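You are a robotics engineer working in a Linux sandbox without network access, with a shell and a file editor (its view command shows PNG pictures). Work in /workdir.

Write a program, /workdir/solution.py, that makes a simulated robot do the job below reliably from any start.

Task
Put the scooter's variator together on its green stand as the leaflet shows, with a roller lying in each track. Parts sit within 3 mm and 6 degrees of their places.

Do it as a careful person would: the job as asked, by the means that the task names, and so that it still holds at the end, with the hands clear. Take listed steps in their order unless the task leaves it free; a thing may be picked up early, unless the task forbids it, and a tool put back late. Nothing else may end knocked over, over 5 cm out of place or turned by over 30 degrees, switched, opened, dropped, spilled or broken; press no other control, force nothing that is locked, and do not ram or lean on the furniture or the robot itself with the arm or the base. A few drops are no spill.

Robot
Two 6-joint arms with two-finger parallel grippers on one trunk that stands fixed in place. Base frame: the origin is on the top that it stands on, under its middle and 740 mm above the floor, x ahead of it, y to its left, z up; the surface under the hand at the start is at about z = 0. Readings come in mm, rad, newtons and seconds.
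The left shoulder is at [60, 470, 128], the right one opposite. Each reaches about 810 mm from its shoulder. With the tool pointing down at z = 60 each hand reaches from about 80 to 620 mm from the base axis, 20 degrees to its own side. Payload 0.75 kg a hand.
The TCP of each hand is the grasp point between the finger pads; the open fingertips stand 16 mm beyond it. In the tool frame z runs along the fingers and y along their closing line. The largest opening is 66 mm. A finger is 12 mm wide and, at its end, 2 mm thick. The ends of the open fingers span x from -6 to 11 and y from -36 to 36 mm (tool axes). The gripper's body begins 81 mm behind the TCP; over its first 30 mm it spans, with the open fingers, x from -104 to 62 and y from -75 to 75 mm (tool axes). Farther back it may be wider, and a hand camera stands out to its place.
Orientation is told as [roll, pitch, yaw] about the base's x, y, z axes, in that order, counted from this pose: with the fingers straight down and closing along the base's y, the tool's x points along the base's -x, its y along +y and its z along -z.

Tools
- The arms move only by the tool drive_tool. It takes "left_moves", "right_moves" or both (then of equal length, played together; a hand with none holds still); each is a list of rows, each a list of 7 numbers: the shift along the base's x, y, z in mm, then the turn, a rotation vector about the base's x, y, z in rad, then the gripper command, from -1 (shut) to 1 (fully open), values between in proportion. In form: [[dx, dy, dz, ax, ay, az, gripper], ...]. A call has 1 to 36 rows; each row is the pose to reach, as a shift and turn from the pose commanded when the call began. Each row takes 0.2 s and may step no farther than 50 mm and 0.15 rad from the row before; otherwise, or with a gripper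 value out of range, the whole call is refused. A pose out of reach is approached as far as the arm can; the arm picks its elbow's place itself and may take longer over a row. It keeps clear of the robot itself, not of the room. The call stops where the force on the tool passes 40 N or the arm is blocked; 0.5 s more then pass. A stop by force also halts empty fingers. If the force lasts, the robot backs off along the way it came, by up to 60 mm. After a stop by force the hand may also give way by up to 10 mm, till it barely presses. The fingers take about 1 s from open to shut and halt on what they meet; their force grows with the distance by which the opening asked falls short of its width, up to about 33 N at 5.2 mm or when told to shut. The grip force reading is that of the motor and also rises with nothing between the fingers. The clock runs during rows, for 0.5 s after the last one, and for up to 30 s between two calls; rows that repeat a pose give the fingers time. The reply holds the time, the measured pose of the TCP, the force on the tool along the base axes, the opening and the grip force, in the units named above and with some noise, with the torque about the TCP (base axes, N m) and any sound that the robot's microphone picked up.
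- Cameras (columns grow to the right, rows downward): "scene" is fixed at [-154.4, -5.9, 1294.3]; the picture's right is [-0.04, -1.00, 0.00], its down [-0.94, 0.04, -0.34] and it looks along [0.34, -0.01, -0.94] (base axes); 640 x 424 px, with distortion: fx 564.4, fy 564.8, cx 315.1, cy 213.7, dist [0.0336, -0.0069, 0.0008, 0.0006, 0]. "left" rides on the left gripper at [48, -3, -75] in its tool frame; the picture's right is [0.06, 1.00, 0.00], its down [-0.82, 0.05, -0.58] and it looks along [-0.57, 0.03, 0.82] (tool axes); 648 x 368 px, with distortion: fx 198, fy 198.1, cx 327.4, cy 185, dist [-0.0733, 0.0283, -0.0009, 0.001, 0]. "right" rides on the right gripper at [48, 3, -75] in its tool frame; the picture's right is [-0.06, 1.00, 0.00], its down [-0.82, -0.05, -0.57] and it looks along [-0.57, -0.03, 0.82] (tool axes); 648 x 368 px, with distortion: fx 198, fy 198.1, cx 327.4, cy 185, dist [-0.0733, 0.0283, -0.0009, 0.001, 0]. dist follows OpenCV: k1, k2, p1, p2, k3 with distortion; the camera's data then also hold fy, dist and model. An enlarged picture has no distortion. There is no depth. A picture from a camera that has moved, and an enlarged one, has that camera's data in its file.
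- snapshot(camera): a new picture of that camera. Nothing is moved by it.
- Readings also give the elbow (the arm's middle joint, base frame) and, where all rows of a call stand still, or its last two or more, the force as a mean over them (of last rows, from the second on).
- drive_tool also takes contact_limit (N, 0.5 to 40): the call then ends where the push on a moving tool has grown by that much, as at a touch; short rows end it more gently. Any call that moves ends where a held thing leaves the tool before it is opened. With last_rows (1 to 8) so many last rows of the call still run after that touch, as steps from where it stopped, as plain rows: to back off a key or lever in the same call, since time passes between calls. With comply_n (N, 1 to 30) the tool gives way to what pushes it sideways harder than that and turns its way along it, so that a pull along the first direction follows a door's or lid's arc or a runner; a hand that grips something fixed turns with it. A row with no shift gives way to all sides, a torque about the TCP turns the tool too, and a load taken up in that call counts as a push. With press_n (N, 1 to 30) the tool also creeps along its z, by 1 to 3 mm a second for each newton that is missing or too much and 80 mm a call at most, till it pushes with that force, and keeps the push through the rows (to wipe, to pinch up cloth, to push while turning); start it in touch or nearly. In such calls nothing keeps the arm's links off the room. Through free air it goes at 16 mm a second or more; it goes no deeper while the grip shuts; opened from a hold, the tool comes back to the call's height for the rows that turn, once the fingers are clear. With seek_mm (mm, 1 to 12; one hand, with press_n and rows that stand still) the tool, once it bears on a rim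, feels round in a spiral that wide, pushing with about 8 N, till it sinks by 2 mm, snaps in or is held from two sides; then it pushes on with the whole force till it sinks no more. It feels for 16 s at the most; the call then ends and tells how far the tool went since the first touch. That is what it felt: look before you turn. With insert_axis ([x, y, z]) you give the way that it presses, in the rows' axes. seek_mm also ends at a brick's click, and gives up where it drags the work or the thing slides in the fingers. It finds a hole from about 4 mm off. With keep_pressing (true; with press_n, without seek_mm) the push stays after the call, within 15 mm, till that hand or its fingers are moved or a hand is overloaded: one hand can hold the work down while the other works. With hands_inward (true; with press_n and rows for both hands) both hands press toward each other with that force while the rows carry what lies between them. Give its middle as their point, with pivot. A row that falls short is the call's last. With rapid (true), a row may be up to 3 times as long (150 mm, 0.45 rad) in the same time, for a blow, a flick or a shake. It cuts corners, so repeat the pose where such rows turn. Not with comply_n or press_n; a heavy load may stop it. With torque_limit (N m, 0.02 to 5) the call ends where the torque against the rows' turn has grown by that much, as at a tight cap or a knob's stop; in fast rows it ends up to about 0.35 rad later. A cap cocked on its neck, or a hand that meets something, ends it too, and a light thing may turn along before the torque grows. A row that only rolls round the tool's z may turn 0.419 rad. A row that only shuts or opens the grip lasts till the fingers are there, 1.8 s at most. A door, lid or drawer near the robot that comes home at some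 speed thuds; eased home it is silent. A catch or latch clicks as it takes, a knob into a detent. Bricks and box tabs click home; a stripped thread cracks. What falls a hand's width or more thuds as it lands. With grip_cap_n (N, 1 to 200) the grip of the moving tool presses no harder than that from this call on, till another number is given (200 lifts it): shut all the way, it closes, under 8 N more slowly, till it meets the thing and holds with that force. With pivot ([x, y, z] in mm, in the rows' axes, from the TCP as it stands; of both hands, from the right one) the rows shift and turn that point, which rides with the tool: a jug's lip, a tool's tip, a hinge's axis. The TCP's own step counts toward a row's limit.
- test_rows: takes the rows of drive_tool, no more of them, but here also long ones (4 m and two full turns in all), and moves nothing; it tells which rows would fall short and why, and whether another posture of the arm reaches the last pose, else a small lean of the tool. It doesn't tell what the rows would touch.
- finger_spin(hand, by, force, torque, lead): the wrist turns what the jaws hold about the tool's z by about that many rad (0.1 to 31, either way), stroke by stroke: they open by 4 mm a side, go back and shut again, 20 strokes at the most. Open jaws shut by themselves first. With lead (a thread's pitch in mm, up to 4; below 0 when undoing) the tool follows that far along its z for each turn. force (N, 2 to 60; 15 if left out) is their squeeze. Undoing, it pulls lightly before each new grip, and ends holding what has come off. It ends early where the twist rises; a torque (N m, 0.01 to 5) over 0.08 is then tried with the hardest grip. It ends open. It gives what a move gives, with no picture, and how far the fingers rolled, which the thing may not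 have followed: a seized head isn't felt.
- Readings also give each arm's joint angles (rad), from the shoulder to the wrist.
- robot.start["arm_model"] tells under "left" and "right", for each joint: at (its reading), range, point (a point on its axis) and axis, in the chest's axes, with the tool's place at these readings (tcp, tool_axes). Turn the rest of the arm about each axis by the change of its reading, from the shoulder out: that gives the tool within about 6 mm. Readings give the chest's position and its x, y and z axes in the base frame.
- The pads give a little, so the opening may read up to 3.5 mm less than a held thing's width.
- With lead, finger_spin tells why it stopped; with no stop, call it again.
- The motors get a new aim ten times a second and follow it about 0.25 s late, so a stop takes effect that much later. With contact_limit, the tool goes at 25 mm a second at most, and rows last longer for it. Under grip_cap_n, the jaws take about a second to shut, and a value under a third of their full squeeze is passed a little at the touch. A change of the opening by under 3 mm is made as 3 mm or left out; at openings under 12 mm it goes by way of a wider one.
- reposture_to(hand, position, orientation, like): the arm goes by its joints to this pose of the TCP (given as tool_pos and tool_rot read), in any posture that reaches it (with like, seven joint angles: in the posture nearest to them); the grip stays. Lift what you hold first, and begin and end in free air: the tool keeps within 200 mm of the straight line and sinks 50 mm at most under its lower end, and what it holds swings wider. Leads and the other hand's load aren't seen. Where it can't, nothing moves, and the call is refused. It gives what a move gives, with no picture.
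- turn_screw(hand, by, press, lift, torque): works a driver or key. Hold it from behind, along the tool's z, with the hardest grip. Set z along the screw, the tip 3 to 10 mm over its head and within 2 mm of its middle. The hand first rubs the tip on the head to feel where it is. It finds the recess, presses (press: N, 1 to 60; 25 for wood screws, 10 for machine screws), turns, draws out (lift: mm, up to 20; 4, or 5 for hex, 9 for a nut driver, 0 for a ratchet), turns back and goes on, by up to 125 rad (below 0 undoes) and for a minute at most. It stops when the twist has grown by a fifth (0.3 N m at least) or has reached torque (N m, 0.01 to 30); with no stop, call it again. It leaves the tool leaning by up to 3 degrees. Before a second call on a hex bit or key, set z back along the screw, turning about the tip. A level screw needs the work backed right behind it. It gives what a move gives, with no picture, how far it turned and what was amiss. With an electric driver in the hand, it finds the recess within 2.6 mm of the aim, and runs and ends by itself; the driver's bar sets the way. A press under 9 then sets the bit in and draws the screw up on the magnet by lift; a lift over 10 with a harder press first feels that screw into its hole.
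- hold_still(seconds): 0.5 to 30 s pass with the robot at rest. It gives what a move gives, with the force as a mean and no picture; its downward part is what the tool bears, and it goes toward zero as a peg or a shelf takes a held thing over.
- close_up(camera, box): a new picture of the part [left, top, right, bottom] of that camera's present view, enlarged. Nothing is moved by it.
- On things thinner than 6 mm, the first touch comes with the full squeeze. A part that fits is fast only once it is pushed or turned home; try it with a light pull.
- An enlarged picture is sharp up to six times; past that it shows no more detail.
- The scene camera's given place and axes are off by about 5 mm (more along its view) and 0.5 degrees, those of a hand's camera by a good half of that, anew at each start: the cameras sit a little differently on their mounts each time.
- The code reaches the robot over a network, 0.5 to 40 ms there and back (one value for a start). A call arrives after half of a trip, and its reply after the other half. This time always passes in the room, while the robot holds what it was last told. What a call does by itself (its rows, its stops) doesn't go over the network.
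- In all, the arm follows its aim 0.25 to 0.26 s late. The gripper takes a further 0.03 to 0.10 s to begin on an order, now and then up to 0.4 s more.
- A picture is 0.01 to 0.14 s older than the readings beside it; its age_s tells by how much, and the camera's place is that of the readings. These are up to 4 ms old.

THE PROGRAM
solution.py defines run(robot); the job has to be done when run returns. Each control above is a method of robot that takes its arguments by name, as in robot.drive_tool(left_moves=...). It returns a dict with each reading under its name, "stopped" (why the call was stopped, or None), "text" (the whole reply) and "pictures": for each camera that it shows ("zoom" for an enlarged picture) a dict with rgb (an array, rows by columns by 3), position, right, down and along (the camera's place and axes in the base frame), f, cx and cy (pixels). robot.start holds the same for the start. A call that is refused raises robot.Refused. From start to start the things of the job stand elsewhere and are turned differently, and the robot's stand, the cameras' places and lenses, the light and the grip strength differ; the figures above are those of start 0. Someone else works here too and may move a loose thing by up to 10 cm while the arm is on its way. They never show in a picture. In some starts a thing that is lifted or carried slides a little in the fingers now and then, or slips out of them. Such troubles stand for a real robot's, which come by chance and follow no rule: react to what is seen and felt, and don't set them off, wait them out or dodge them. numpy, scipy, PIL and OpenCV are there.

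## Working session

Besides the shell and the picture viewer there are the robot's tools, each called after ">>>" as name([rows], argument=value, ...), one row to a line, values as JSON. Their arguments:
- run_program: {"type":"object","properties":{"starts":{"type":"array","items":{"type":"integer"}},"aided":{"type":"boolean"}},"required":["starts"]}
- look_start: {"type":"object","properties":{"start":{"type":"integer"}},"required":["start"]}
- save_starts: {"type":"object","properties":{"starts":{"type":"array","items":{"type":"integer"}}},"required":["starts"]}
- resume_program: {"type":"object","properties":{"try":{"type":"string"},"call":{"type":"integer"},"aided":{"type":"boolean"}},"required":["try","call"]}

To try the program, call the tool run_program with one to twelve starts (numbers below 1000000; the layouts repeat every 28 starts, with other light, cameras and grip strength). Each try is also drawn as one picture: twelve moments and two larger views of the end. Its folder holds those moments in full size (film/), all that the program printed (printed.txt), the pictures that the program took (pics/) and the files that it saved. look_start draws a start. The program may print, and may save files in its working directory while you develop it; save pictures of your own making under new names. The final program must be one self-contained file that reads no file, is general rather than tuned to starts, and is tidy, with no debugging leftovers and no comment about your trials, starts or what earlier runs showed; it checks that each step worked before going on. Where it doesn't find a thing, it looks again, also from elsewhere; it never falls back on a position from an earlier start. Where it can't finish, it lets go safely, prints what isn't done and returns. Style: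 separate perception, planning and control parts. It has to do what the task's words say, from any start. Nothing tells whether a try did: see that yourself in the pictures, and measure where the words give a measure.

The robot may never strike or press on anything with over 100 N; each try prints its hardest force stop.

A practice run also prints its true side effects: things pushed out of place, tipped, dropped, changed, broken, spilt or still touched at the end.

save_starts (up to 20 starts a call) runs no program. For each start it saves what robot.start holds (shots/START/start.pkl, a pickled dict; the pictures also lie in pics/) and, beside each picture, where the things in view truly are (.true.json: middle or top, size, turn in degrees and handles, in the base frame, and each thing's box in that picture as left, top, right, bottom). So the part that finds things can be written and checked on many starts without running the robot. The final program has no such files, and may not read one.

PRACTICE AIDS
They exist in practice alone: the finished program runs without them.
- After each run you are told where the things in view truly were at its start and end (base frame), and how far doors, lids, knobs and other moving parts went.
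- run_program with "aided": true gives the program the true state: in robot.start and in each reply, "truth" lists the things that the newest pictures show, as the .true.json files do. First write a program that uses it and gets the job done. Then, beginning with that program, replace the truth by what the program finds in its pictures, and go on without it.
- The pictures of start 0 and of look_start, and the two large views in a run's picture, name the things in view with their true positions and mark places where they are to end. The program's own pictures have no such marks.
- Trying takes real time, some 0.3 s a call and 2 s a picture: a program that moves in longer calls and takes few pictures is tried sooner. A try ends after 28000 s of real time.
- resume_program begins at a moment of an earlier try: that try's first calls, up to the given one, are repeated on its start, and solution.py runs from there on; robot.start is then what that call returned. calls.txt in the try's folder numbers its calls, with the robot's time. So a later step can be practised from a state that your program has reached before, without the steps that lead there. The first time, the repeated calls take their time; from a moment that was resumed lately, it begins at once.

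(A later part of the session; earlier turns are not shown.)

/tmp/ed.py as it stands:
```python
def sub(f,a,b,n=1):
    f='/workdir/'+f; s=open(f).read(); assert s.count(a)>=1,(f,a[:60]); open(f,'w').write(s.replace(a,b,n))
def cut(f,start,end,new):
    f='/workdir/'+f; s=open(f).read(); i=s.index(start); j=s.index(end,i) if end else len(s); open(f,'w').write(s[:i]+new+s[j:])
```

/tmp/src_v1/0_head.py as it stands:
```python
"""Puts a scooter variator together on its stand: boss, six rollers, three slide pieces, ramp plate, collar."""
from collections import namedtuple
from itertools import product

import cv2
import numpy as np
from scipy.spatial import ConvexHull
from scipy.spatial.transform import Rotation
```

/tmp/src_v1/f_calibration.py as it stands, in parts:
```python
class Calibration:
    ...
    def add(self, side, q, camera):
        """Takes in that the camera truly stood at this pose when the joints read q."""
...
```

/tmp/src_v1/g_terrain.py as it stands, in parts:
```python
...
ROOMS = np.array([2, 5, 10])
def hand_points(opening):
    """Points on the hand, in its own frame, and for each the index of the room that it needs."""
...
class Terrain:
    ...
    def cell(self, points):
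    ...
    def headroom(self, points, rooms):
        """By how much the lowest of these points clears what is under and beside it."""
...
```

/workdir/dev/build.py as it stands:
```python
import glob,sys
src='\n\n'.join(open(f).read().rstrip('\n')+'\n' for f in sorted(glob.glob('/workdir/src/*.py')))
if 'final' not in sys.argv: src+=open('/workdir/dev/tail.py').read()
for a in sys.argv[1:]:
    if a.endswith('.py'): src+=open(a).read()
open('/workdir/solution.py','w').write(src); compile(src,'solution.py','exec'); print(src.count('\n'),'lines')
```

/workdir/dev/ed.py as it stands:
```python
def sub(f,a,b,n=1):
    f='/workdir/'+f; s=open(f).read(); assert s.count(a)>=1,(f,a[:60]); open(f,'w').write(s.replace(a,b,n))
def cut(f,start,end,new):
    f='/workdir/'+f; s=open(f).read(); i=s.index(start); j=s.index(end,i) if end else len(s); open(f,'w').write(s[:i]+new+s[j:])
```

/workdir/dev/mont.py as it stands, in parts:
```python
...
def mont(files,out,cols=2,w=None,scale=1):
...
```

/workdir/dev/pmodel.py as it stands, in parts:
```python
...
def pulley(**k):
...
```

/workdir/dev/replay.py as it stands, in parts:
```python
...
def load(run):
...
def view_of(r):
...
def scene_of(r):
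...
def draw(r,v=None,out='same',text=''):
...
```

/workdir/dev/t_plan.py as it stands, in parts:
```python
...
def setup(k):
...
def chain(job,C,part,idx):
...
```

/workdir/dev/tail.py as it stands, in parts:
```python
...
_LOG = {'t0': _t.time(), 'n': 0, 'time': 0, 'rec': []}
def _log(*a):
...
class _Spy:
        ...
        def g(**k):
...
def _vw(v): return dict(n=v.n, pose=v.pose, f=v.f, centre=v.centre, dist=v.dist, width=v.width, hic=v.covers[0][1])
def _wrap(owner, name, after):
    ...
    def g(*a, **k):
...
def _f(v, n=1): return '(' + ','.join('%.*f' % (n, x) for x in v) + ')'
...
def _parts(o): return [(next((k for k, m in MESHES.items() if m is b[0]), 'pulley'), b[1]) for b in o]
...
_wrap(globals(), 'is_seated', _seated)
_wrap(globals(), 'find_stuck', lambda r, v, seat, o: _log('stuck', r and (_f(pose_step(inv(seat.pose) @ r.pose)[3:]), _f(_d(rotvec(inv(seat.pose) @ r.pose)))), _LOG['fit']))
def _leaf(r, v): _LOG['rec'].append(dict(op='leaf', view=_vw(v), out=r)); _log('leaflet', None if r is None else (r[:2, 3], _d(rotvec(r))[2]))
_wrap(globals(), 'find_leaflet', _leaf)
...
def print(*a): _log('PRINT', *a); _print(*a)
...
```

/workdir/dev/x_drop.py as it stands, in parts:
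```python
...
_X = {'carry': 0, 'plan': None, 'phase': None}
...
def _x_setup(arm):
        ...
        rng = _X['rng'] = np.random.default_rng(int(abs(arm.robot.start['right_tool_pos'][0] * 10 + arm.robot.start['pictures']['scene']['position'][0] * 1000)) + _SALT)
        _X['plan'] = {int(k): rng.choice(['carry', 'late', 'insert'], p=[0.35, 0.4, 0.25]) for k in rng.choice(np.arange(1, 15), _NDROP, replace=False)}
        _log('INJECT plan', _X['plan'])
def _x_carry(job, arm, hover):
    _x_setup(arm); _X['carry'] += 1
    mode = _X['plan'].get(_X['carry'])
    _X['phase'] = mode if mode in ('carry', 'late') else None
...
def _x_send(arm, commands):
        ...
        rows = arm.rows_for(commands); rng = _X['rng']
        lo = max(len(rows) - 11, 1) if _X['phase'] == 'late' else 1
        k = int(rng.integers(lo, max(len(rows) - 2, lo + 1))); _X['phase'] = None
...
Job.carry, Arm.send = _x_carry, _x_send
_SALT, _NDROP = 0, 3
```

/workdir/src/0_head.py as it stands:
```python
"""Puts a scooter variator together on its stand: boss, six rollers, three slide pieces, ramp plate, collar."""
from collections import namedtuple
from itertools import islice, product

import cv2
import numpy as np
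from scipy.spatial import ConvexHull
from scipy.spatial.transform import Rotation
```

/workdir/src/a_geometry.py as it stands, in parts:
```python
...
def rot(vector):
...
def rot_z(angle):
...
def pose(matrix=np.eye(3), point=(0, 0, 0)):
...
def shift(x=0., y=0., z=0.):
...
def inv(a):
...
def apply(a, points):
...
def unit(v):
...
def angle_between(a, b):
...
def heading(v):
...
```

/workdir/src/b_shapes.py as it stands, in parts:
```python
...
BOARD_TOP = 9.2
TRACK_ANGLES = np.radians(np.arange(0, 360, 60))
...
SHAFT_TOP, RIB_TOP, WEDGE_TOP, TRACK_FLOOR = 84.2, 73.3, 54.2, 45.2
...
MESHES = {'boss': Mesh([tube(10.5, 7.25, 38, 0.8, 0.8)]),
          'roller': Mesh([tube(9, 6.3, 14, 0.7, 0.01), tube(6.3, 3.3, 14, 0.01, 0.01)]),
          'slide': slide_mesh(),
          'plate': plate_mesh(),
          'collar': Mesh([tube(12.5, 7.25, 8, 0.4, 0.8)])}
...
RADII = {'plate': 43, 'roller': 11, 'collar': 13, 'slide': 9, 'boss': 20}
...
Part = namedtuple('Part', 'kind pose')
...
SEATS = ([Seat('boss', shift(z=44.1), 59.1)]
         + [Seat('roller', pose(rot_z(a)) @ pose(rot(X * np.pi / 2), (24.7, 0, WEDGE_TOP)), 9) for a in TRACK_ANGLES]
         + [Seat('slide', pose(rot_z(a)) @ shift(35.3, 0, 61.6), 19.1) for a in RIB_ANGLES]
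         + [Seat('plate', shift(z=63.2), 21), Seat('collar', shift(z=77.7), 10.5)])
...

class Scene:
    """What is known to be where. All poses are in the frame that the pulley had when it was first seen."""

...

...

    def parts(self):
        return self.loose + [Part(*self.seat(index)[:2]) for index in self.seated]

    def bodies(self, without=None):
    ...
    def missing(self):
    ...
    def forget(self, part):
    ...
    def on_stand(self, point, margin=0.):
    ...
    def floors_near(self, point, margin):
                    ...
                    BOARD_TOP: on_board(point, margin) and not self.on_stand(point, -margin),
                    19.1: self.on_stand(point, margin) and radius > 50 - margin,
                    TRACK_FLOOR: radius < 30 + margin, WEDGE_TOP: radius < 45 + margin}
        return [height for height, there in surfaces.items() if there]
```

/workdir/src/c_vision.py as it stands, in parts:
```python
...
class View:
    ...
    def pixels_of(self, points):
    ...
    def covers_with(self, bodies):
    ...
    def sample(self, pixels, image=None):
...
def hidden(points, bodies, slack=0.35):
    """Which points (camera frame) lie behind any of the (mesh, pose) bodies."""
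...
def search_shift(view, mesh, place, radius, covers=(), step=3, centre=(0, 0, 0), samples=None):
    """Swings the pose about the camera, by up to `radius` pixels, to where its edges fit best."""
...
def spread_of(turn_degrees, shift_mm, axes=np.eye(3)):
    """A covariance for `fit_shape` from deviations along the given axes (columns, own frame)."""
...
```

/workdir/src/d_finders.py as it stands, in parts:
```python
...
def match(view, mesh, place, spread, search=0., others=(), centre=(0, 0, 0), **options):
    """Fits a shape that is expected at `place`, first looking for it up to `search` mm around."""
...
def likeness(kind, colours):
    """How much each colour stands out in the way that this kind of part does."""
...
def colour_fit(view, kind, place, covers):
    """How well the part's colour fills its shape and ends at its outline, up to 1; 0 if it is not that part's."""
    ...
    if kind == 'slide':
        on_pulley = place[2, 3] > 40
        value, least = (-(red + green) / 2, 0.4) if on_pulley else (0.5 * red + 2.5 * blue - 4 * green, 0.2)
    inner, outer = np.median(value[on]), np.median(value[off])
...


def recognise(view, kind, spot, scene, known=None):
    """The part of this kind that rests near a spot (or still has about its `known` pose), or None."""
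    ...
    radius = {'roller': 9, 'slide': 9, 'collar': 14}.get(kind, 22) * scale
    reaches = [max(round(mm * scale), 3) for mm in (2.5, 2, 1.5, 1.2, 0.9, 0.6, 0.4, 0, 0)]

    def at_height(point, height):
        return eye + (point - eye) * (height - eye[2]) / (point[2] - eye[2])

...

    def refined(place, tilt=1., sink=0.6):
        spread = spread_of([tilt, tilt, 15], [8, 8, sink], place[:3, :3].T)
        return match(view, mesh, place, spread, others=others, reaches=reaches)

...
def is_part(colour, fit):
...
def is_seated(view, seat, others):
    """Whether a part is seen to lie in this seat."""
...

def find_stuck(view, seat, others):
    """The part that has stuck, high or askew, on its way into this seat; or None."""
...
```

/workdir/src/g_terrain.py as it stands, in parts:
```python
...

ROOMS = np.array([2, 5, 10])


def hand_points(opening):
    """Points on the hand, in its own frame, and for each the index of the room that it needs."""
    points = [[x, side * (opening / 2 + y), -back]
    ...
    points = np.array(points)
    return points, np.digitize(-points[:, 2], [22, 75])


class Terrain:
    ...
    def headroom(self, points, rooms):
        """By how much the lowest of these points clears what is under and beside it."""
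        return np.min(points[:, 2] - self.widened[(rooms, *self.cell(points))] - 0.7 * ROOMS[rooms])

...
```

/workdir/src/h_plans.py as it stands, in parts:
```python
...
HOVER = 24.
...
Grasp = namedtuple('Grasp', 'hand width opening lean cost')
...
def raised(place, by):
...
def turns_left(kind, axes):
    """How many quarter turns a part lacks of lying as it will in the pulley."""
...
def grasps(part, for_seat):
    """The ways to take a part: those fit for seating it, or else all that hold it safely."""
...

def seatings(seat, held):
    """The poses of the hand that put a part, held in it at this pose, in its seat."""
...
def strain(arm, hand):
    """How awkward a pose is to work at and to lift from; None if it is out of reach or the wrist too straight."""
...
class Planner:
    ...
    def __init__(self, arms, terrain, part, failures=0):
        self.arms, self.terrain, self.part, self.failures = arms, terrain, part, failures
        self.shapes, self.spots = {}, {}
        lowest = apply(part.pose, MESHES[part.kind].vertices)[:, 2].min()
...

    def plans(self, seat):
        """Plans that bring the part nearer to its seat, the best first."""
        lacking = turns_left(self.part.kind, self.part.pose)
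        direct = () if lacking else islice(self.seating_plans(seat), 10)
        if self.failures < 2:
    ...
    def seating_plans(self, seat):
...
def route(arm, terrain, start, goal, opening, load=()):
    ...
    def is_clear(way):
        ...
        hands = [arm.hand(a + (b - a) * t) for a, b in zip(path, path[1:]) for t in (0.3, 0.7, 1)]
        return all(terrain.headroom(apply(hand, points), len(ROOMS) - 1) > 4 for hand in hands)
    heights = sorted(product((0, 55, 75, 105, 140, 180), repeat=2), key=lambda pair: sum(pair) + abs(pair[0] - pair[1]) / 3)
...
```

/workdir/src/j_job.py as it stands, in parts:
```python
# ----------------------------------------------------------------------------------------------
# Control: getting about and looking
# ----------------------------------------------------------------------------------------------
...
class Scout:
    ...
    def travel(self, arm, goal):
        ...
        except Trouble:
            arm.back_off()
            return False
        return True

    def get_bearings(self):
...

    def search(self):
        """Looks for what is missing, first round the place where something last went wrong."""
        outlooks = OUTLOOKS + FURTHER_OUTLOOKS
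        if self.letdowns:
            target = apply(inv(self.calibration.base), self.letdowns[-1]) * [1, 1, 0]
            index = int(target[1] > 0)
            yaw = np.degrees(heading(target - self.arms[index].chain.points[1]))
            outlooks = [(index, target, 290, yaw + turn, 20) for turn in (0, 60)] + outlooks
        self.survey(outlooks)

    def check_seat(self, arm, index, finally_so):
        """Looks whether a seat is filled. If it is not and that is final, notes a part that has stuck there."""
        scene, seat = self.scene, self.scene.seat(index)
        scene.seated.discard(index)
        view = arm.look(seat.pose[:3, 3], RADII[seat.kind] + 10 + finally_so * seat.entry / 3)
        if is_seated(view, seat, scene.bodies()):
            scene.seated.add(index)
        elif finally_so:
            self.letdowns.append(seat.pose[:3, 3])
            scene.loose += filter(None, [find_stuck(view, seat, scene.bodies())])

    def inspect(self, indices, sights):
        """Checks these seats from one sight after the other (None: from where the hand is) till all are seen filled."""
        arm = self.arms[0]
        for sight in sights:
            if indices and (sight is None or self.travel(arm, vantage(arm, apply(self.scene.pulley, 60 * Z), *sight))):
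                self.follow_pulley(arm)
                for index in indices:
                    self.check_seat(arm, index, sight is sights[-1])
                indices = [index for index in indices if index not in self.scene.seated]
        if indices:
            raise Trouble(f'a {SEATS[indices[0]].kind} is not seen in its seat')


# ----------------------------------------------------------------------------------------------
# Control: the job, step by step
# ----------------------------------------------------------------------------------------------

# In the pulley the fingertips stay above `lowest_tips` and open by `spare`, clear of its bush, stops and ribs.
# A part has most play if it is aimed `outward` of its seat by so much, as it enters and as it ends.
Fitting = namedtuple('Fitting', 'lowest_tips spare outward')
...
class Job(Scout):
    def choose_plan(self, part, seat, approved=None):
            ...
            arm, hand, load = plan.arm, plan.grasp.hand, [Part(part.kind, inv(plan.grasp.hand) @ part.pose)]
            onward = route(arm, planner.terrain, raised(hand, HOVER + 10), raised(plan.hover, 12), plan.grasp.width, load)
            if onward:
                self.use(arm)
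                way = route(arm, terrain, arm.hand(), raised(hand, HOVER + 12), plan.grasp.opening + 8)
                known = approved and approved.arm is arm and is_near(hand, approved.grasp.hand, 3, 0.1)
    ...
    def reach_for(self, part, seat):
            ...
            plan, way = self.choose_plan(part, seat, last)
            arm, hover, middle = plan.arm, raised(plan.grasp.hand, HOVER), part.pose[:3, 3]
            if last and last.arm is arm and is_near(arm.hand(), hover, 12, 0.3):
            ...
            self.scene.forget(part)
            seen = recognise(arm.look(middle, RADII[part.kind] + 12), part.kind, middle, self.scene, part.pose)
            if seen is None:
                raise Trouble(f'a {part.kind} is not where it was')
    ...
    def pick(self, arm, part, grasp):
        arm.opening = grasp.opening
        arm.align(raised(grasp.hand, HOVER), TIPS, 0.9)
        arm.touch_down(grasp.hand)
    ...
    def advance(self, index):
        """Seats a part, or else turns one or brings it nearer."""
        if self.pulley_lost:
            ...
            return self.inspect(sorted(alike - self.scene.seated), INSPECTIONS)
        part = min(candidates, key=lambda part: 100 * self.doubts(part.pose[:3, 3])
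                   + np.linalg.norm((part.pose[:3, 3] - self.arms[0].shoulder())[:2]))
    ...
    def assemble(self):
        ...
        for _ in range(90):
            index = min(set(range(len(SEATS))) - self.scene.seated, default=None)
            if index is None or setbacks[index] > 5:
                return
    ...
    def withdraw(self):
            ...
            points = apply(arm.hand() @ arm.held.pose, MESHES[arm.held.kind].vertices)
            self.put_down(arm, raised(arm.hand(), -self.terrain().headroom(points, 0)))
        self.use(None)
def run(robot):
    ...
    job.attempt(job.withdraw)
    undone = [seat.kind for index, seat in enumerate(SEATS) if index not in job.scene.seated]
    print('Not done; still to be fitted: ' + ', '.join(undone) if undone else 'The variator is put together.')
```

```bash
cd /workdir/dev
python - <<'EOF'
from ed import *
cut('src/d_finders.py','def find_stuck(',None,'''def find_blot(view, kind, scene):
    """The place in the pulley with most of this kind's colour that no known part accounts for."""
    steps = np.arange(-50, 51.)
    grid = np.stack(np.meshgrid(steps, steps, [62]), -1)[:, :, 0]
    points = apply(scene.pulley, grid)
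    value = likeness(kind, view.sample(view.pixels_of(points), view.rgb))
    known = hidden(2 * apply(inv(view.pose), points.reshape(-1, 3)), view.covers_with(scene.bodies()[1:]))
    value[known.reshape(value.shape) | (np.hypot(grid[..., 0], grid[..., 1]) > 48)] = np.median(value)
    return points.reshape(-1, 3)[cv2.GaussianBlur(value, (0, 0), 4).argmax()]


def find_stray(view, kind, spot, radius, others, likely):
    """The part of this kind that lies anyhow within `radius` of a spot, maybe in a `likely` pose; or None."""
    mesh, scale = MESHES[kind], view.f[0] / np.linalg.norm(spot - view.pose[:3, 3])
    guesses = [search_shift(view, mesh, inv(view.pose) @ pose(axes, spot), radius * scale, view.covers, max(round(scale), 3))
               for axes in Rotation.random(400, random_state=0).as_matrix()]
    starts = [view.pose @ place for place, _ in sorted(guesses, key=lambda guess: -guess[1])[:20]]
    fits = [match(view, mesh, start, spread_of(15, 6), 0, others, reaches=reaches_at(scale)) for start in starts + likely]
    rated = []
    for fit in sorted(fits, key=lambda fit: (0.35 - fit.score) * np.sqrt(fit.count))[:5]:
        again = [match(view, mesh, shift(z=height) @ fit.pose, spread_of(10, 4), 2, others, reaches=reaches_at(scale))
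                 for height in (-3, 0, 3)]
        fit = max(fit, *again, key=lambda fit: (fit.score - 0.35) * np.sqrt(fit.count))
        colour = colour_fit(view, kind, fit.pose, view.covers_with(others))
        rated.append(((fit.score - 0.35) * np.sqrt(fit.count) * colour, colour, fit))
    _, colour, fit = max(rated, key=lambda entry: entry[0])
    return Part(kind, fit.pose) if is_part(colour, fit) else None
''')
sub('src/d_finders.py','''    reaches = [max(round(mm * scale), 3) for mm in (2.5, 2, 1.5, 1.2, 0.9, 0.6, 0.4, 0, 0)]

''','''
''')
sub('src/d_finders.py','others=others, reaches=reaches)','others=others, reaches=reaches_at(scale))')
sub('src/d_finders.py','def recognise(','''def reaches_at(scale):
    """How far to look for a part's edges, round by round, in a picture with so many pixels a millimetre."""
    return [max(round(mm * scale), 3) for mm in (2.5, 2, 1.5, 1.2, 0.9, 0.6, 0.4, 0, 0)]


def recognise(''')
EOF
cat lib.py | head -50
```

```text
import glob as _g
for _f in sorted(_g.glob('/workdir/src/*.py')):
    exec(compile(open(_f).read(),_f,'exec'),globals())
import pickle,json,glob,time
np.set_printoptions(precision=2,suppress=True,linewidth=200)
def overlay(view,bodies,covers=(),scale=1,gamma=0.7,cols=((0,0,255),(255,255,0),(255,0,255),(0,255,0),(0,255,255)),text=None):
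    im=((view.rgb[...,::-1]/255.)**gamma*255).astype(np.uint8)
    im=cv2.resize(im,None,fx=scale,fy=scale,interpolation=cv2.INTER_CUBIC)
    for k,(m,T) in enumerate(bodies):
        P,_=edge_samples(view,m,T,[b for j,b in enumerate(bodies) if j!=k]+list(covers),count=300)
        if not len(P): continue
        for u in (view.project(apply(T,P))+.5)*scale-.5:
            cv2.circle(im,tuple(int(x) for x in np.round(u*8)),6 if scale>1 else 3,cols[k%len(cols)],-1,cv2.LINE_AA,3)
    if text: cv2.putText(im,text,(3,im.shape[0]-6),0,.5,(0,255,255),1)
    return im
from mont import mont
def truth(k):
    out=[]
    for f in sorted(glob.glob(f'/workdir/shots/{k%28}/pics/*.true.json')):
        for x in json.load(open(f))['things']:
            if not any(y['name']==x['name'] and y['centre']==x['centre'] for y in out): out.append(x)
    return out
```

```bash
cd /workdir/dev; export OMP_NUM_THREADS=1; cat > t_stray.py <<'EOF'
from replay import *
ims=[]; out=[]
for a in sys.argv[1:]:
    run,kind,ns=a.split(':'); R=load(run)
    for n in map(int,ns.split(',')):
        i=next(i for i,r in enumerate(R) if r['view']['n']==n); r=R[i]; v=view_of(r)
        o=r if 'others' in r else next(x for x in R[i::-1] if 'others' in x)
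        s=scene_of(o); s.loose=[p for p in s.loose if abs(p.pose[2,3]-54.2)<1.5 or abs(p.pose[2,3]-44)<2 or p.pose[2,3]>60]
        t=time.time(); spot=find_blot(v,kind,s); p=find_stray(v,kind,spot,9,s.bodies(),[])
        print(run,n,spot,p and (p.pose[:3,3],p.pose[:3,2]),'%.1fs'%(time.time()-t))
        ims.append(draw(dict(r,kind=kind,spot=spot),v,p and p.pose)); out.append((run,n,p,o['others']))
mont(ims,'/tmp/a.png',3,scale=0.8); pickle.dump([(a,b,p and tuple(p),o) for a,b,p,o in out],open('/tmp/strays.pkl','wb'))
EOF
python t_stray.py 024_start1:roller:109,120 024_start3:roller:264,580 024_start10:roller:238 024_start14:roller:574
```

```text
024_start1 109 [25.83  5.08 62.47] (array([26.67,  5.11, 52.81]), array([ 0.15,  0.73, -0.66])) 1.9s
024_start1 120 [37.82 -1.94 62.47] None 1.4s
024_start3 264 [-10.52 -28.38  62.44] (array([-12.36, -23.82,  55.92]), array([ 0.68, -0.24, -0.7 ])) 1.9s
024_start3 580 [-15.69 -29.3   62.45] (array([-17.71, -29.72,  58.13]), array([ 0.81,  0.38, -0.44])) 1.8s
024_start10 238 [20.28 31.34 62.19] None 1.5s
024_start14 574 [-21.09 -29.3   62.1 ] (array([-16.37, -28.16,  58.59]), array([-0.48,  0.  , -0.88])) 1.9s
```

View /tmp/a.png

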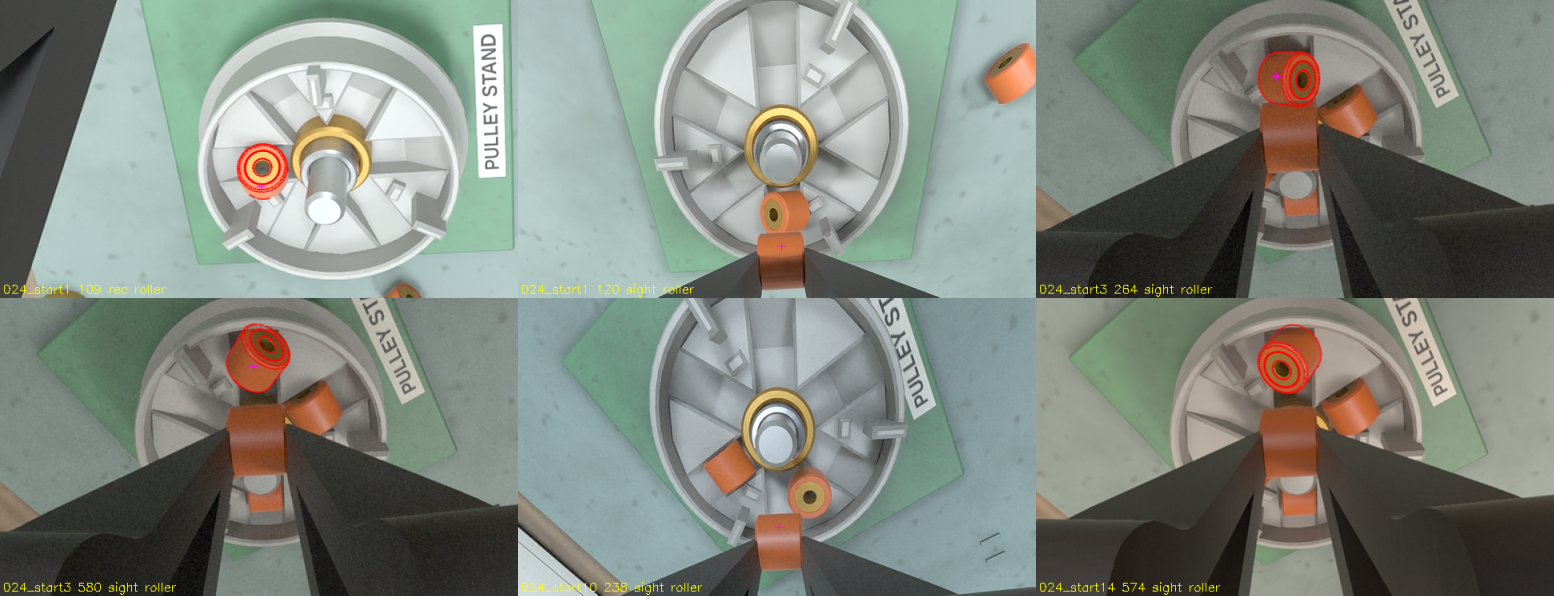

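```bash
cd /workdir/dev; python - <<'EOF'
from ed import *
# terrain: a tighter level of room
sub('src/g_terrain.py','ROOMS = np.array([2, 5, 10])','ROOMS = np.array([1, 2, 5, 10])')
sub('src/g_terrain.py','return points, np.digitize(-points[:, 2], [22, 75])','return points, 1 + np.digitize(-points[:, 2], [22, 75])')
sub('src/j_job.py','headroom(points, 0)','headroom(points, 1)')
# shapes
sub('src/b_shapes.py','''class Scene:''','''def on_pulley(point):
    """Whether the middle of a part at rest lies too high for the work top and the stand."""
    return point[2] > 40


class Scene:''')
sub('src/b_shapes.py','''                    19.1: self.on_stand(point, margin) and radius > 50 - margin,
                    TRACK_FLOOR: radius < 30 + margin, WEDGE_TOP: radius < 45 + margin}''','''                    19.1: self.on_stand(point, margin) and radius > 50 - margin}''')
sub('src/d_finders.py','''        on_pulley = place[2, 3] > 40
        value, least = (-(red + green) / 2, 0.4) if on_pulley else''','''        value, least = (-(red + green) / 2, 0.4) if on_pulley(place[:3, 3]) else''')
# plans
sub('src/h_plans.py','''def seatings(''','''def pinches(part):
    """The ways to take a part that lies anyhow: by any two opposite sides, towards their upper end."""
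    axes, points = part.pose[:3, :3], MESHES[part.kind].vertices @ part.pose[:3, :3].T
    top = axes[:, 2] * np.copysign(1, axes[2, 2])
    upper = {'slide': 3 * Z, 'collar': 2 * top, 'roller': 4 * top, 'boss': 12 * top * top[2]}[part.kind]
    spins = np.radians(range(0, 360, 90 if part.kind == 'slide' else 10))
    lines = [(axes @ rot_z(spin) @ X, upper) for spin in spins] + [(way * top, 5 * Z) for way in (1, -1)]
    for (closing, anchor), lean, depth, spare in product(lines, np.radians(range(-30, 31, 15)), (6, 4, 2), (9, 6, 3.5)):
        width, ahead = np.ptp(points @ closing), rot(closing * lean) @ unit(closing * closing[2] - Z)
        if abs(closing[2]) < 0.65 and width < 30:
            hand = pose(np.c_[np.cross(closing, ahead), closing, ahead], part.pose[:3, 3] + anchor + depth * ahead)
            yield Grasp(hand, width, width + spare, 0, angle_between(ahead, -Z) + 1 / depth + 2 / spare)


def drawn_back(hand, by):
    """The hand raised in the plane of its pads, so that they keep clear of what lies between them."""
    return shift(*by * unit(Z - hand[:3, 1] * hand[2, 1])) @ hand


def seatings(''')
cut('src/h_plans.py','        self.shapes, self.spots = {}, {}','    def plans(self, seat):','''        self.shapes, self.spots, self.astray = {}, {}, on_pulley(part.pose[:3, 3])
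        lowest = apply(part.pose, MESHES[part.kind].vertices)[:, 2].min()
        self.sunk = np.clip(min(terrain.height[terrain.cell(part.pose[:3, 3])], BOARD_TOP) - lowest, 0, 9)

    def has_room(self, hand, opening, least=0):
        """Whether the hand fits there; in the pulley it makes do with less room."""
        key = round(opening)
        if key not in self.shapes:
            self.shapes[key] = hand_points(key)
        points, rooms = self.shapes[key]
        return self.terrain.headroom(apply(hand, points), np.maximum(rooms, least) - self.astray) > 0

    def reachable_grasps(self, arm, for_seat):
        options = pinches(self.part) if self.astray and self.part.kind != 'plate' else grasps(self.part, for_seat)
        rated = [(strain(arm, grasp.hand), grasp) for grasp in options
                 if all(self.has_room(drawn_back(grasp.hand, self.sunk + by), grasp.opening) for by in (0, 7, 14))]
        whims = np.random.default_rng(self.failures).uniform(0, 0.5 * self.failures, len(rated))
        return sorted((grasp._replace(cost=grasp.cost + cost + whim + 0.7 * self.is_cramped(grasp))
                       for (cost, grasp), whim in zip(rated, whims) if cost is not None), key=lambda grasp: grasp.cost)

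    def is_cramped(self, grasp):
        return not self.has_room(raised(grasp.hand, self.sunk + 2.2 * (not self.astray)), grasp.opening, 2)

''')
sub('src/h_plans.py','''        """Plans that bring the part nearer to its seat, the best first."""
        lacking = turns_left(self.part.kind, self.part.pose)
        direct = () if lacking else islice(self.seating_plans(seat), 10)''','''        """Plans that bring the part nearer to its seat, or out of the pulley if it is astray there; the best first."""
        lacking = 0 if self.astray else turns_left(self.part.kind, self.part.pose)
        direct = () if lacking or self.astray else islice(self.seating_plans(seat), 10)''')
EOF
cat t_plan.py | head -50
```

```text
from lib import *
import sys
KN={'pulley boss':'boss','roller weight':'roller','slide piece':'slide','thrust collar':'collar','ramp plate':'plate'}
def parts_of(k):
    tr=truth(k); C=np.array([x for x in tr if x['name']=='variator pulley'][0]['centre'])*[1,1,0]; out=[]
    for x in tr:
        if x['name'] not in KN: continue
        kind=KN[x['name']]; c=np.array(x['centre'],float)-C; yaw=np.radians(x['yaw']); h=x['foot_top_z']
        if kind=='roller': R=np.eye(3) if h[1]-h[0]<15 else rot_z(yaw+np.pi/2)@ON_SIDE
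        elif kind=='plate': R=np.eye(3); c[2]=17
        elif x['tilt']>45: R=rot_z(np.random.rand()*6.28 if kind=='slide' else 0)@ON_SIDE
        else: R=rot_z(yaw)
        out.append(Part(kind,pose(R,c)))
    return C,out
def leaf(k,C):
    lf=[x for x in truth(k) if x['name']=='leaflet']
    return pose(rot_z(np.radians(lf[0]['yaw']+90)),np.array(lf[0]['centre'])*[1,1,0]-C)@shift(-96.5) if lf else shift(185,-20)
class Fake:
    def __init__(s,k): s.start=pickle.load(open(f'/workdir/shots/{k}/start.pkl','rb'))
def setup(k):
    C,parts=parts_of(k); job=Job(Fake(k)); cal=job.calibration; cal.rough_base=shift(*-C); cal.adopt(cal.errors); job.scene.loose=parts; job.scene.leaflet=leaf(k,C)
    for a in job.arms: a.q=a.joints_for(a.rest()); a.width=20; a.accepts=lambda *g,a=a: a.path_through(g) is not None
    def use(arm):
        for b in job.arms:
            if b is not arm: b.q=b.joints_for(b.rest())
    job.use=use
    return C,job
def chain(job,C,part,idx):
    s=''
    for n in range(6):
        try: plan,w=job.choose_plan(part,job.scene.seat(idx))
        except Trouble as e: job.scene.forget(part); return s+f' FAIL({part.kind}{(part.pose[:3,3]+C).round()} up{part.pose[:3,2].round(1)})'
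        a=plan.arm; g=plan.grasp; job.scene.forget(part); held=inv(g.hand)@part.pose; a.q=a.posture(raised(plan.hover,29*(plan.spot is not None)))
        s+=f" {part.kind[0] if plan.spot is None else a.side[0].upper()}{'%+.0f'%np.degrees(g.lean) if g.lean else ''}{'n'*int(g.opening-g.width<8)}{'*'*(len(w)>3)}"
        if plan.spot is None: job.scene.seated.add(idx); return s
        part=Part(part.kind,raised(plan.hover,-10)@held); job.scene.loose.append(part)
    job.scene.forget(part); return s+' LOOP'
if __name__=='__main__':
  for k in map(int,sys.argv[1:]):
    C,job=setup(k); s=f'{k}:'; t=time.time()
    job.scene.loose=[Part(p.kind,shift(*np.random.randn(3)*[1,1,.7])@p.pose) for p in job.scene.loose]
    for idx,seat in enumerate(SEATS):
        c=[p for p in job.scene.loose if p.kind==seat.kind]
        s+=chain(job,C,min(c,key=lambda p: np.linalg.norm((p.pose[:3,3]-job.arms[0].shoulder())[:2])),idx) if c else ' NONE'
    print(s,'| %.0fs'%(time.time()-t),flush=True)
```

```bash
cd /workdir/dev; python - <<'EOF'
from ed import *
J='src/j_job.py'
cut(J,'    def search(self):','# ----------------------------------------------------------------------------------------------\n# Control: the job','''    def search(self):
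        """Looks for what is missing, first round the place where something last went wrong and in the pulley."""
        if self.letdowns:
            target = apply(inv(self.calibration.base), self.letdowns[-1]) * [1, 1, 0]
            index = int(target[1] > 0)
            yaw = np.degrees(heading(target - self.arms[index].chain.points[1]))
            self.survey([(index, target, 290, yaw + turn, 20) for turn in (0, 60)])
            self.search_pulley()
        self.survey(OUTLOOKS + FURTHER_OUTLOOKS)

    def look_into_pulley(self, sight):
        """Takes the seating hand to a sight of the pulley (None: where it is); tells whether it got there."""
        arm = self.arms[0]
        there = sight is None or self.travel(arm, vantage(arm, apply(self.scene.pulley, 60 * Z), *sight))
        if there:
            self.follow_pulley(arm)
        return there

    def search_pulley(self):
        """Looks whether a missing part has fallen into a seat or lies astray in the pulley."""
        arm, scene = self.arms[0], self.scene
        for sight in INSPECTIONS:
            if scene.missing() and self.look_into_pulley(sight):
                for index in scene.vacant():
                    if SEATS[index].kind in scene.missing():
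                        self.check_seat(index)
                for kind in scene.missing():
                    spot, radius = apply(scene.pulley, 62 * Z), 55
                    if kind not in ('boss', 'plate'):
                        spot, radius = find_blot(arm.look(spot, radius), kind, scene), 11
                    view = arm.look(spot, RADII[kind] + radius)
                    scene.loose += filter(None, [find_stray(view, kind, spot, radius, scene)])

    def check_seat(self, index):
        scene, seat = self.scene, self.scene.seat(index)
        scene.seated.discard(index)
        if is_seated(self.arms[0].look(seat.pose[:3, 3], RADII[seat.kind] + 10), seat, scene.bodies()):
            scene.seated.add(index)

    def inspect(self, indices, sights):
        """Checks these seats from one sight after the other till all are seen filled."""
        for sight in sights:
            if indices and self.look_into_pulley(sight):
                for index in indices:
                    self.check_seat(index)
                indices = [index for index in indices if index not in self.scene.seated]
        if indices:
            self.letdowns.append(self.scene.pulley[:3, 3])
            raise Trouble(f'a {SEATS[indices[0]].kind} is not seen in its seat')


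''')
sub(J,'''            onward = route(arm, planner.terrain, raised(hand, HOVER + 10)''','''            onward = route(arm, planner.terrain, raised(hand, HOVER + 10)''')
sub(J,'way = route(arm, terrain, arm.hand(), raised(hand, HOVER + 12), plan.grasp.opening + 8)','way = route(arm, terrain, arm.hand(), raised(drawn_back(hand, HOVER), 12), plan.grasp.opening + 8)')
sub(J,'plan.arm, raised(plan.grasp.hand, HOVER), part.pose[:3, 3]','plan.arm, drawn_back(plan.grasp.hand, HOVER), part.pose[:3, 3]')
sub(J,'''            seen = recognise(arm.look(middle, RADII[part.kind] + 12), part.kind, middle, self.scene, part.pose)
''','''            view = arm.look(middle, RADII[part.kind] + 12)
            seen = (find_stray(view, part.kind, middle, 6, self.scene, part.pose) if on_pulley(middle)
                    else recognise(view, part.kind, middle, self.scene, part.pose))
''')
sub(J,'arm.align(raised(grasp.hand, HOVER), TIPS, 0.9)','arm.align(drawn_back(grasp.hand, HOVER), TIPS, 0.9)')
cut(J,'''        """Seats a part, or else turns one''','''        part = min(candidates''','''        """Seats a part, or else turns one, brings it nearer or takes a stray one out of the pulley."""
        if self.pulley_lost:
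            self.seek_pulley()
        self.search()
        if index in self.scene.seated:
            return
        seat = self.scene.seat(index)
        candidates = self.scene.strays() or [part for part in self.scene.loose if part.kind == seat.kind]
        if not candidates:
            self.letdowns = self.letdowns[-1:] or [self.scene.pulley[:3, 3]]
            raise Trouble(f'no loose {seat.kind} is in sight')
''')
sub(J,'''        arm.back_off()
        if arm.held and arm.width < 5:''','''        arm.back_off()
        for part in self.scene.strays():
            self.scene.forget(part)
        if arm.held and arm.width < 5:''')
sub(J,'''            index = min(set(range(len(SEATS))) - self.scene.seated, default=None)
            if index is None or setbacks[index] > 5:''','''            index = min(self.scene.vacant(), default=None)
            if index is None or setbacks[index] > 8:''')
sub(J,'''[seat.kind for index, seat in enumerate(SEATS) if index not in job.scene.seated]''','''[SEATS[index].kind for index in job.scene.vacant()]''')
sub('src/b_shapes.py','''    def parts(self):''','''    def vacant(self):
        return [index for index in range(len(SEATS)) if index not in self.seated]

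    def strays(self):
        return [part for part in self.loose if on_pulley(part.pose[:3, 3])]

    def parts(self):''')
D='src/d_finders.py'
cut(D,'def find_stray(','    rated = []\n    for fit in sorted(fits, key=lambda fit: (0.35 - fit.score) * np.sqrt(fit.count))[:5]','''def find_stray(view, kind, spot, radius, scene, known=None):
    """The part of this kind that lies anyhow within `radius` of a spot, or has stuck over a seat there; or None."""
    mesh, others, scale = MESHES[kind], scene.bodies(), view.f[0] / np.linalg.norm(spot - view.pose[:3, 3])
    guesses = [search_shift(view, mesh, inv(view.pose) @ pose(axes, spot), radius * scale, view.covers, max(round(scale), 3))
               for axes in Rotation.random(400, random_state=0).as_matrix()]
    starts = [view.pose @ place for place, _ in sorted(guesses, key=lambda guess: -guess[1])[:20]]
    starts += [shift(z=height) @ seat.pose for seat in map(scene.seat, scene.vacant())
               if seat.kind == kind and np.linalg.norm((seat.pose[:3, 3] - spot)[:2]) < radius
               for height in np.linspace(2, seat.entry, 5)]
    starts += [] if known is None else [known]
    fits = [match(view, mesh, start, spread_of(15, 6), 0, others, reaches=reaches_at(scale)) for start in starts]
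''')
T='dev/tail.py'
cut(T,"_wrap(globals(), 'find_stuck'","def _leaf","""def _stray(r, v, kind, spot, radius, scene, known=None):
    _LOG['rec'].append(dict(op='stray', view=_vw(v), kind=kind, spot=spot, radius=radius, known=known, out=r and r.pose, others=_parts(scene.bodies()), seated=set(scene.seated)))
    _log('stray' if known is None else 'hovstray', kind, _f(spot, 0), '->', None if r is None else (_f(r.pose[:3, 3]) + ' z' + _f(r.pose[:3, 2])), 'fit %.2f %d col %.2f' % _LOG['fit'])
_wrap(globals(), 'find_stray', _stray)
""")
EOF
cat > t_pinch.py <<'EOF'
from t_plan import *
def test(k,part,seated,tag):
    C,job=setup(k); job.scene.loose=[p for p in job.scene.loose if p.kind!='boss']+[part]; job.scene.seated=set(seated)
    a=job.arms[0]; a.q=a.joints_for(vantage(a,60*Z,*INSPECTIONS[0])); t=time.time()
    n=len(Planner(job.arms,job.terrain(part),part).reachable_grasps(a,False))
    try:
        plan,w=job.choose_plan(part,job.scene.seat(1)); g=plan.grasp
        s='%s tilt %.0f cz %.2f spare %.1f w %.1f tips %s cost %.2f spot %s'%(plan.arm.side,np.degrees(angle_between(g.hand[:3,2],-Z)),g.hand[2,1],g.opening-g.width,g.width,g.hand[:3,3].round(1),g.cost,plan.spot.round())
    except Trouble as e: s='FAIL'
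    print(k,tag,n,s,'%.0fs'%(time.time()-t),flush=True)
if __name__=='__main__':
  for k in (1,2):
    for tr in range(6):
        for way in (1,-1):
            P=pose(rot_z(TRACK_ANGLES[tr]))@pose(rot(X*way*np.radians(40)),(24.7,0,57.2))
            if (tr+k+(way>0))%2: test(k,Part('roller',P),[0]+list(range(1,tr+1)),f'track {tr} {way}')
EOF
export OMP_NUM_THREADS=1; python t_pinch.py
```

```text
1 track 0 -1 0 FAIL 1s
1 track 1 1 0 FAIL 1s
1 track 2 -1 0 FAIL 1s
1 track 3 1 0 FAIL 1s
1 track 4 -1 0 FAIL 1s
1 track 5 1 0 FAIL 1s
2 track 0 1 0 FAIL 1s
2 track 1 -1 0 FAIL 1s
2 track 2 1 0 FAIL 1s
2 track 3 -1 0 FAIL 1s
2 track 4 1 0 FAIL 1s
2 track 5 -1 0 FAIL 1s
```

```bash
cd /workdir/dev; export OMP_NUM_THREADS=1; cat > /tmp/t.py <<'EOF'
import sys; sys.path.insert(0,'/workdir/dev')
from t_pinch import *
from scipy.ndimage import distance_transform_edt
C,job=setup(1); part=Part('roller',pose(rot(X*np.radians(40)),(24.7,0,57.2))); job.scene.loose=[part]; job.scene.seated={0}
T=job.terrain(part); i,j=T.cell(np.zeros(3)); H=T.height[i-70:i+71,j-70:j+71]
occ=H[:,:,None]>=np.arange(40,130)[None,None]; D=distance_transform_edt(~occ)-distance_transform_edt(occ)
out=[]
for g in pinches(part):
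    pts,rooms=hand_points(g.opening); P=apply(g.hand,pts); m=(P[:,2]<125)&(np.abs(P[:,:2]).max(1)<69)
    d=D[tuple(np.round(P[m]+[70,70,-40]).astype(int).T)]; k=d.argmin()
    hr=P[:,2]-T.widened[(rooms-1,*T.cell(P))]-0.7*ROOMS[rooms-1]
    out.append((d.min(),hr.min(),g,P[m][k],P[hr.argmin()],pts[hr.argmin()]))
out.sort(key=lambda e:(-e[0],-e[1]))
for d,hr,g,p,p2,q in out[:14]: print('%.1f %.1f'%(d,hr),g.hand[:3,3].round(1),'c',g.hand[:3,1].round(2),'a',g.hand[:3,2].round(2),'sp %.1f'%(g.opening-g.width),p.round(),p2.round(),q.round())
print(np.histogram([e[0] for e in out],np.arange(-5.5,4))[0])
EOF
python /tmp/t.py
```

```text
1.0 -1.4 [24.3 -2.5 58.3] c [ 0.94 -0.26 -0.22] a [-0.21  0.06 -0.98] sp 3.5 [ 39. -16.  65.] [ 39. -16.  65.] [ -9.  16. -10.]
1.0 -1.6 [24.4 -3.1 58.3] c [ 0.98 -0.13 -0.11] a [-0.14 -0.24 -0.96] sp 3.5 [42.  4. 64.] [42.  4. 64.] [  7.  16. -10.]
1.0 -3.5 [24.2 -3.  58.4] c [ 0.94 -0.26 -0.22] a [-0.27 -0.19 -0.94] sp 3.5 [37. -1. 54.] [43.  2. 62.] [  7.  16. -10.]
1.0 -5.2 [24.4 -3.1 58.3] c [-0.98  0.13  0.11] a [-0.14 -0.24 -0.96] sp 3.5 [11. -3. 63.] [ 8.  0. 80.] [  4.  19. -19.]
1.0 -5.2 [24.6 -2.  58.3] c [ 0.98 -0.13 -0.11] a [-0.07  0.27 -0.96] sp 3.5 [ 40. -15.  64.] [ 8. -1. 80.] [  4. -19. -19.]
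1.0 -5.6 [24.5 -2.5 58.3] c [-0.98  0.13  0.11] a [-0.11  0.01 -0.99] sp 3.5 [ 8.  1. 79.] [ 8.  1. 79.] [ -1.  19. -19.]
1.0 -5.6 [24.5 -2.5 58.3] c [ 0.98 -0.13 -0.11] a [-0.11  0.01 -0.99] sp 3.5 [ 7. -2. 79.] [ 7. -2. 79.] [ -1. -19. -19.]
1.0 -5.8 [24.6 -2.  58.3] c [-0.98  0.13  0.11] a [-0.07  0.27 -0.96] sp 3.5 [ 40. -14.  64.] [ 7. -3. 79.] [ -1.  19. -19.]
-1.0 -1.4 [24.3 -2.5 58.3] c [-0.94  0.26  0.22] a [-0.21  0.06 -0.98] sp 3.5 [44.  1. 65.] [44.  1. 65.] [ -9. -16. -10.]
-1.0 -2.5 [24.3 -2.5 58.3] c [ 0.94 -0.26 -0.22] a [-0.21  0.06 -0.98] sp 6.0 [ 40. -16.  64.] [10. -4. 61.] [ -5. -13.   0.]
-1.0 -3.2 [24.1 -2.3 58.4] c [-0.87  0.38  0.32] a [-0.29  0.13 -0.95] sp 3.5 [35. -7. 54.] [44. -2. 63.] [ -9. -16. -10.]
-1.0 -3.3 [23.9 -2.3 56.4] c [ 0.94 -0.26 -0.22] a [-0.21  0.06 -0.98] sp 3.5 [ 33. -10.  54.] [42. -4. 63.] [  3.  16. -10.]
-1.0 -3.3 [23.9 -2.3 56.4] c [-0.94  0.26  0.22] a [-0.21  0.06 -0.98] sp 3.5 [33. -8. 54.] [43.  1. 63.] [ -9. -16. -10.]
-1.0 -3.8 [24.2 -3.  58.4] c [ 0.94 -0.26 -0.22] a [-0.27 -0.19 -0.94] sp 6.0 [ 42. -10.  65.] [44.  1. 62.] [  7.  17. -10.]
[353 292 180 108  36   0   8   0   0]
```

```bash
cd /workdir/dev; python - <<'EOF'
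from ed import *
G='src/g_terrain.py'; H='src/h_plans.py'
sub(G,'ROOMS = np.array([1, 2, 5, 10])','ROOMS = np.array([0, 1, 2, 5, 10])')
sub(G,'return points, 1 + np.digitize','return points, 2 + np.digitize')
sub(G,'def hand_points(opening):','@cache\ndef hand_points(opening):')
sub('src/0_head.py','from itertools','from functools import cache\nfrom itertools')
sub(G,'''        """By how much the lowest of these points clears what is under and beside it."""
        return np.min(points[:, 2] - self.widened[(rooms, *self.cell(points))] - 0.7 * ROOMS[rooms])''','''        """By how much each of these points clears what is under and beside it."""
        return points[:, 2] - self.widened[(rooms, *self.cell(points))] - 0.7 * ROOMS[rooms]''')
sub('src/j_job.py','headroom(points, 1)','headroom(points, 2).min()')
sub(H,'len(ROOMS) - 1) > 4','len(ROOMS) - 1).min() > 4')
cut(H,'        self.shapes, self.spots, self.astray','    def plans(self, seat):','''        self.spots, self.astray = {}, on_pulley(part.pose[:3, 3])
        lowest = apply(part.pose, MESHES[part.kind].vertices)[:, 2].min()
        self.sunk = np.clip(min(terrain.height[terrain.cell(part.pose[:3, 3])], BOARD_TOP) - lowest, 0, 9)

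    def has_room(self, hand, opening, least=0):
        points, rooms = hand_points(round(opening))
        return self.terrain.headroom(apply(hand, points), np.maximum(rooms, least)).min() > 0

    def reachable_grasps(self, arm, for_seat):
        options = pinches(self.part) if self.astray and self.part.kind != 'plate' else grasps(self.part, for_seat)
        rated = [(strain(arm, grasp.hand), grasp) for grasp in options
                 if self.has_room(drawn_back(grasp.hand, self.sunk + 15 * self.astray), grasp.opening)]
        whims = np.random.default_rng(self.failures).uniform(0, 0.5 * self.failures, len(rated))
        return sorted((grasp._replace(cost=grasp.cost + cost + whim + self.crowding(grasp))
                       for (cost, grasp), whim in zip(rated, whims) if cost is not None), key=lambda grasp: grasp.cost)

    def crowding(self, grasp):
        """How tight a grasp is. In the pulley the fingers may have to brush past things."""
        if not self.astray:
            return 0.7 * (not self.has_room(raised(grasp.hand, self.sunk + 2.2), grasp.opening, 3))
        points = apply(grasp.hand, hand_points(round(grasp.opening))[0])
        return sum(weight * np.clip(-self.terrain.headroom(points, room), 0, 3).sum()
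                   for room, weight in enumerate((0.15, 0.04, 0.02)))

''')
EOF
python --version; export OMP_NUM_THREADS=1; python t_pinch.py
```

```text
Python 3.13.15
1 track 0 -1 333 right tilt 6 cz 0.11 spare 3.5 w 18.0 tips [24.5  2.5 58.3] cost 1.83 spot [  -3. -126.    9.] 3s
1 track 1 1 153 right tilt 6 cz -0.11 spare 3.5 w 18.0 tips [14.4 19.9 58.3] cost 1.91 spot [  -3. -126.    9.] 2s
1 track 2 -1 229 right tilt 6 cz -0.11 spare 3.5 w 18.0 tips [-14.4  19.9  58.3] cost 1.84 spot [  -3. -126.    9.] 3s
1 track 3 1 107 right tilt 6 cz -0.11 spare 3.5 w 18.0 tips [-24.5   2.5  58.3] cost 1.81 spot [  -3. -126.    9.] 2s
1 track 4 -1 315 right tilt 6 cz 0.11 spare 3.5 w 18.0 tips [-10.  -22.5  58.3] cost 1.88 spot [  -3. -126.    9.] 2s
1 track 5 1 113 right tilt 6 cz 0.11 spare 3.5 w 18.0 tips [ 10.  -22.5  58.3] cost 1.78 spot [  -3. -126.    9.] 2s
2 track 0 1 281 right tilt 13 cz 0.22 spare 3.5 w 18.0 tips [24.3 -2.5 58.3] cost 1.77 spot [  47. -130.    9.] 2s
2 track 1 -1 239 right tilt 6 cz -0.11 spare 3.5 w 18.0 tips [10.  22.5 58.3] cost 1.87 spot [  47. -130.    9.] 3s
2 track 2 1 173 right tilt 13 cz -0.22 spare 3.5 w 18.0 tips [-10.   22.3  58.3] cost 1.79 spot [  47. -130.    9.] 2s
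2 track 3 -1 254 right tilt 13 cz -0.22 spare 3.5 w 18.0 tips [-24.3  -2.5  58.3] cost 1.83 spot [  47. -130.    9.] 2s
2 track 4 1 215 right tilt 13 cz -0.22 spare 3.5 w 18.0 tips [-14.3 -19.8  58.3] cost 1.86 spot [  47. -130.    9.] 2s
2 track 5 -1 149 right tilt 13 cz 0.22 spare 3.5 w 18.0 tips [ 14.3 -19.8  58.3] cost 1.72 spot [  47. -130.    9.] 2s
```

```bash
cd /workdir; python - <<'EOF'
s=open('dev/x_drop.py').read()
i=s.index("        _X['plan'] = {"); j=s.index("        _log('INJECT plan'")
s=s[:i]+"""        seats = [0] * (rng.random() < _P[0]) + list(rng.choice(np.arange(1, 7), _P[1], replace=False)) + list(rng.choice([7, 8, 9], _P[2], replace=False)) + [10] * (rng.random() < _P[3]) + [11] * (rng.random() < _P[4])
        _X['plan'] = {int(k): str(rng.choice(['late', 'insert'], p=[0.7, 0.3])) for k in seats}
"""+s[j:]
s=s.replace("mode = _X['plan'].get(_X['carry'])","mode = _X['plan'].pop(min(job.scene.vacant()), None) if hover[2, 3] > 80 else None")
s=s.replace("_SALT, _NDROP = 0, 3","_SALT, _P = 0, (0.5, 2, 1, 0.5, 0.7)")
s=s.replace("max(len(rows) - 11, 1)","max(len(rows) - 12, 1)")
open('dev/x_drop.py','w').write(s)
EOF
python dev/build.py dev/x_drop.py; cat > dev/dr.sh <<'EOF'
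#!/bin/bash
for d in /workdir/runs/$1_start*; do echo "== $(basename $d)"; grep "INJECT drop\|PRINT\|stray .*-> (\|Error" $d/log.txt | grep -v "injected" | sed 's/  */ /g; s/PRINT Setback://; s/INJECT//' | cut -c1-${W:-110} | head -${N:-30}; done
EOF
chmod +x dev/dr.sh
```

```text
2043 lines
```

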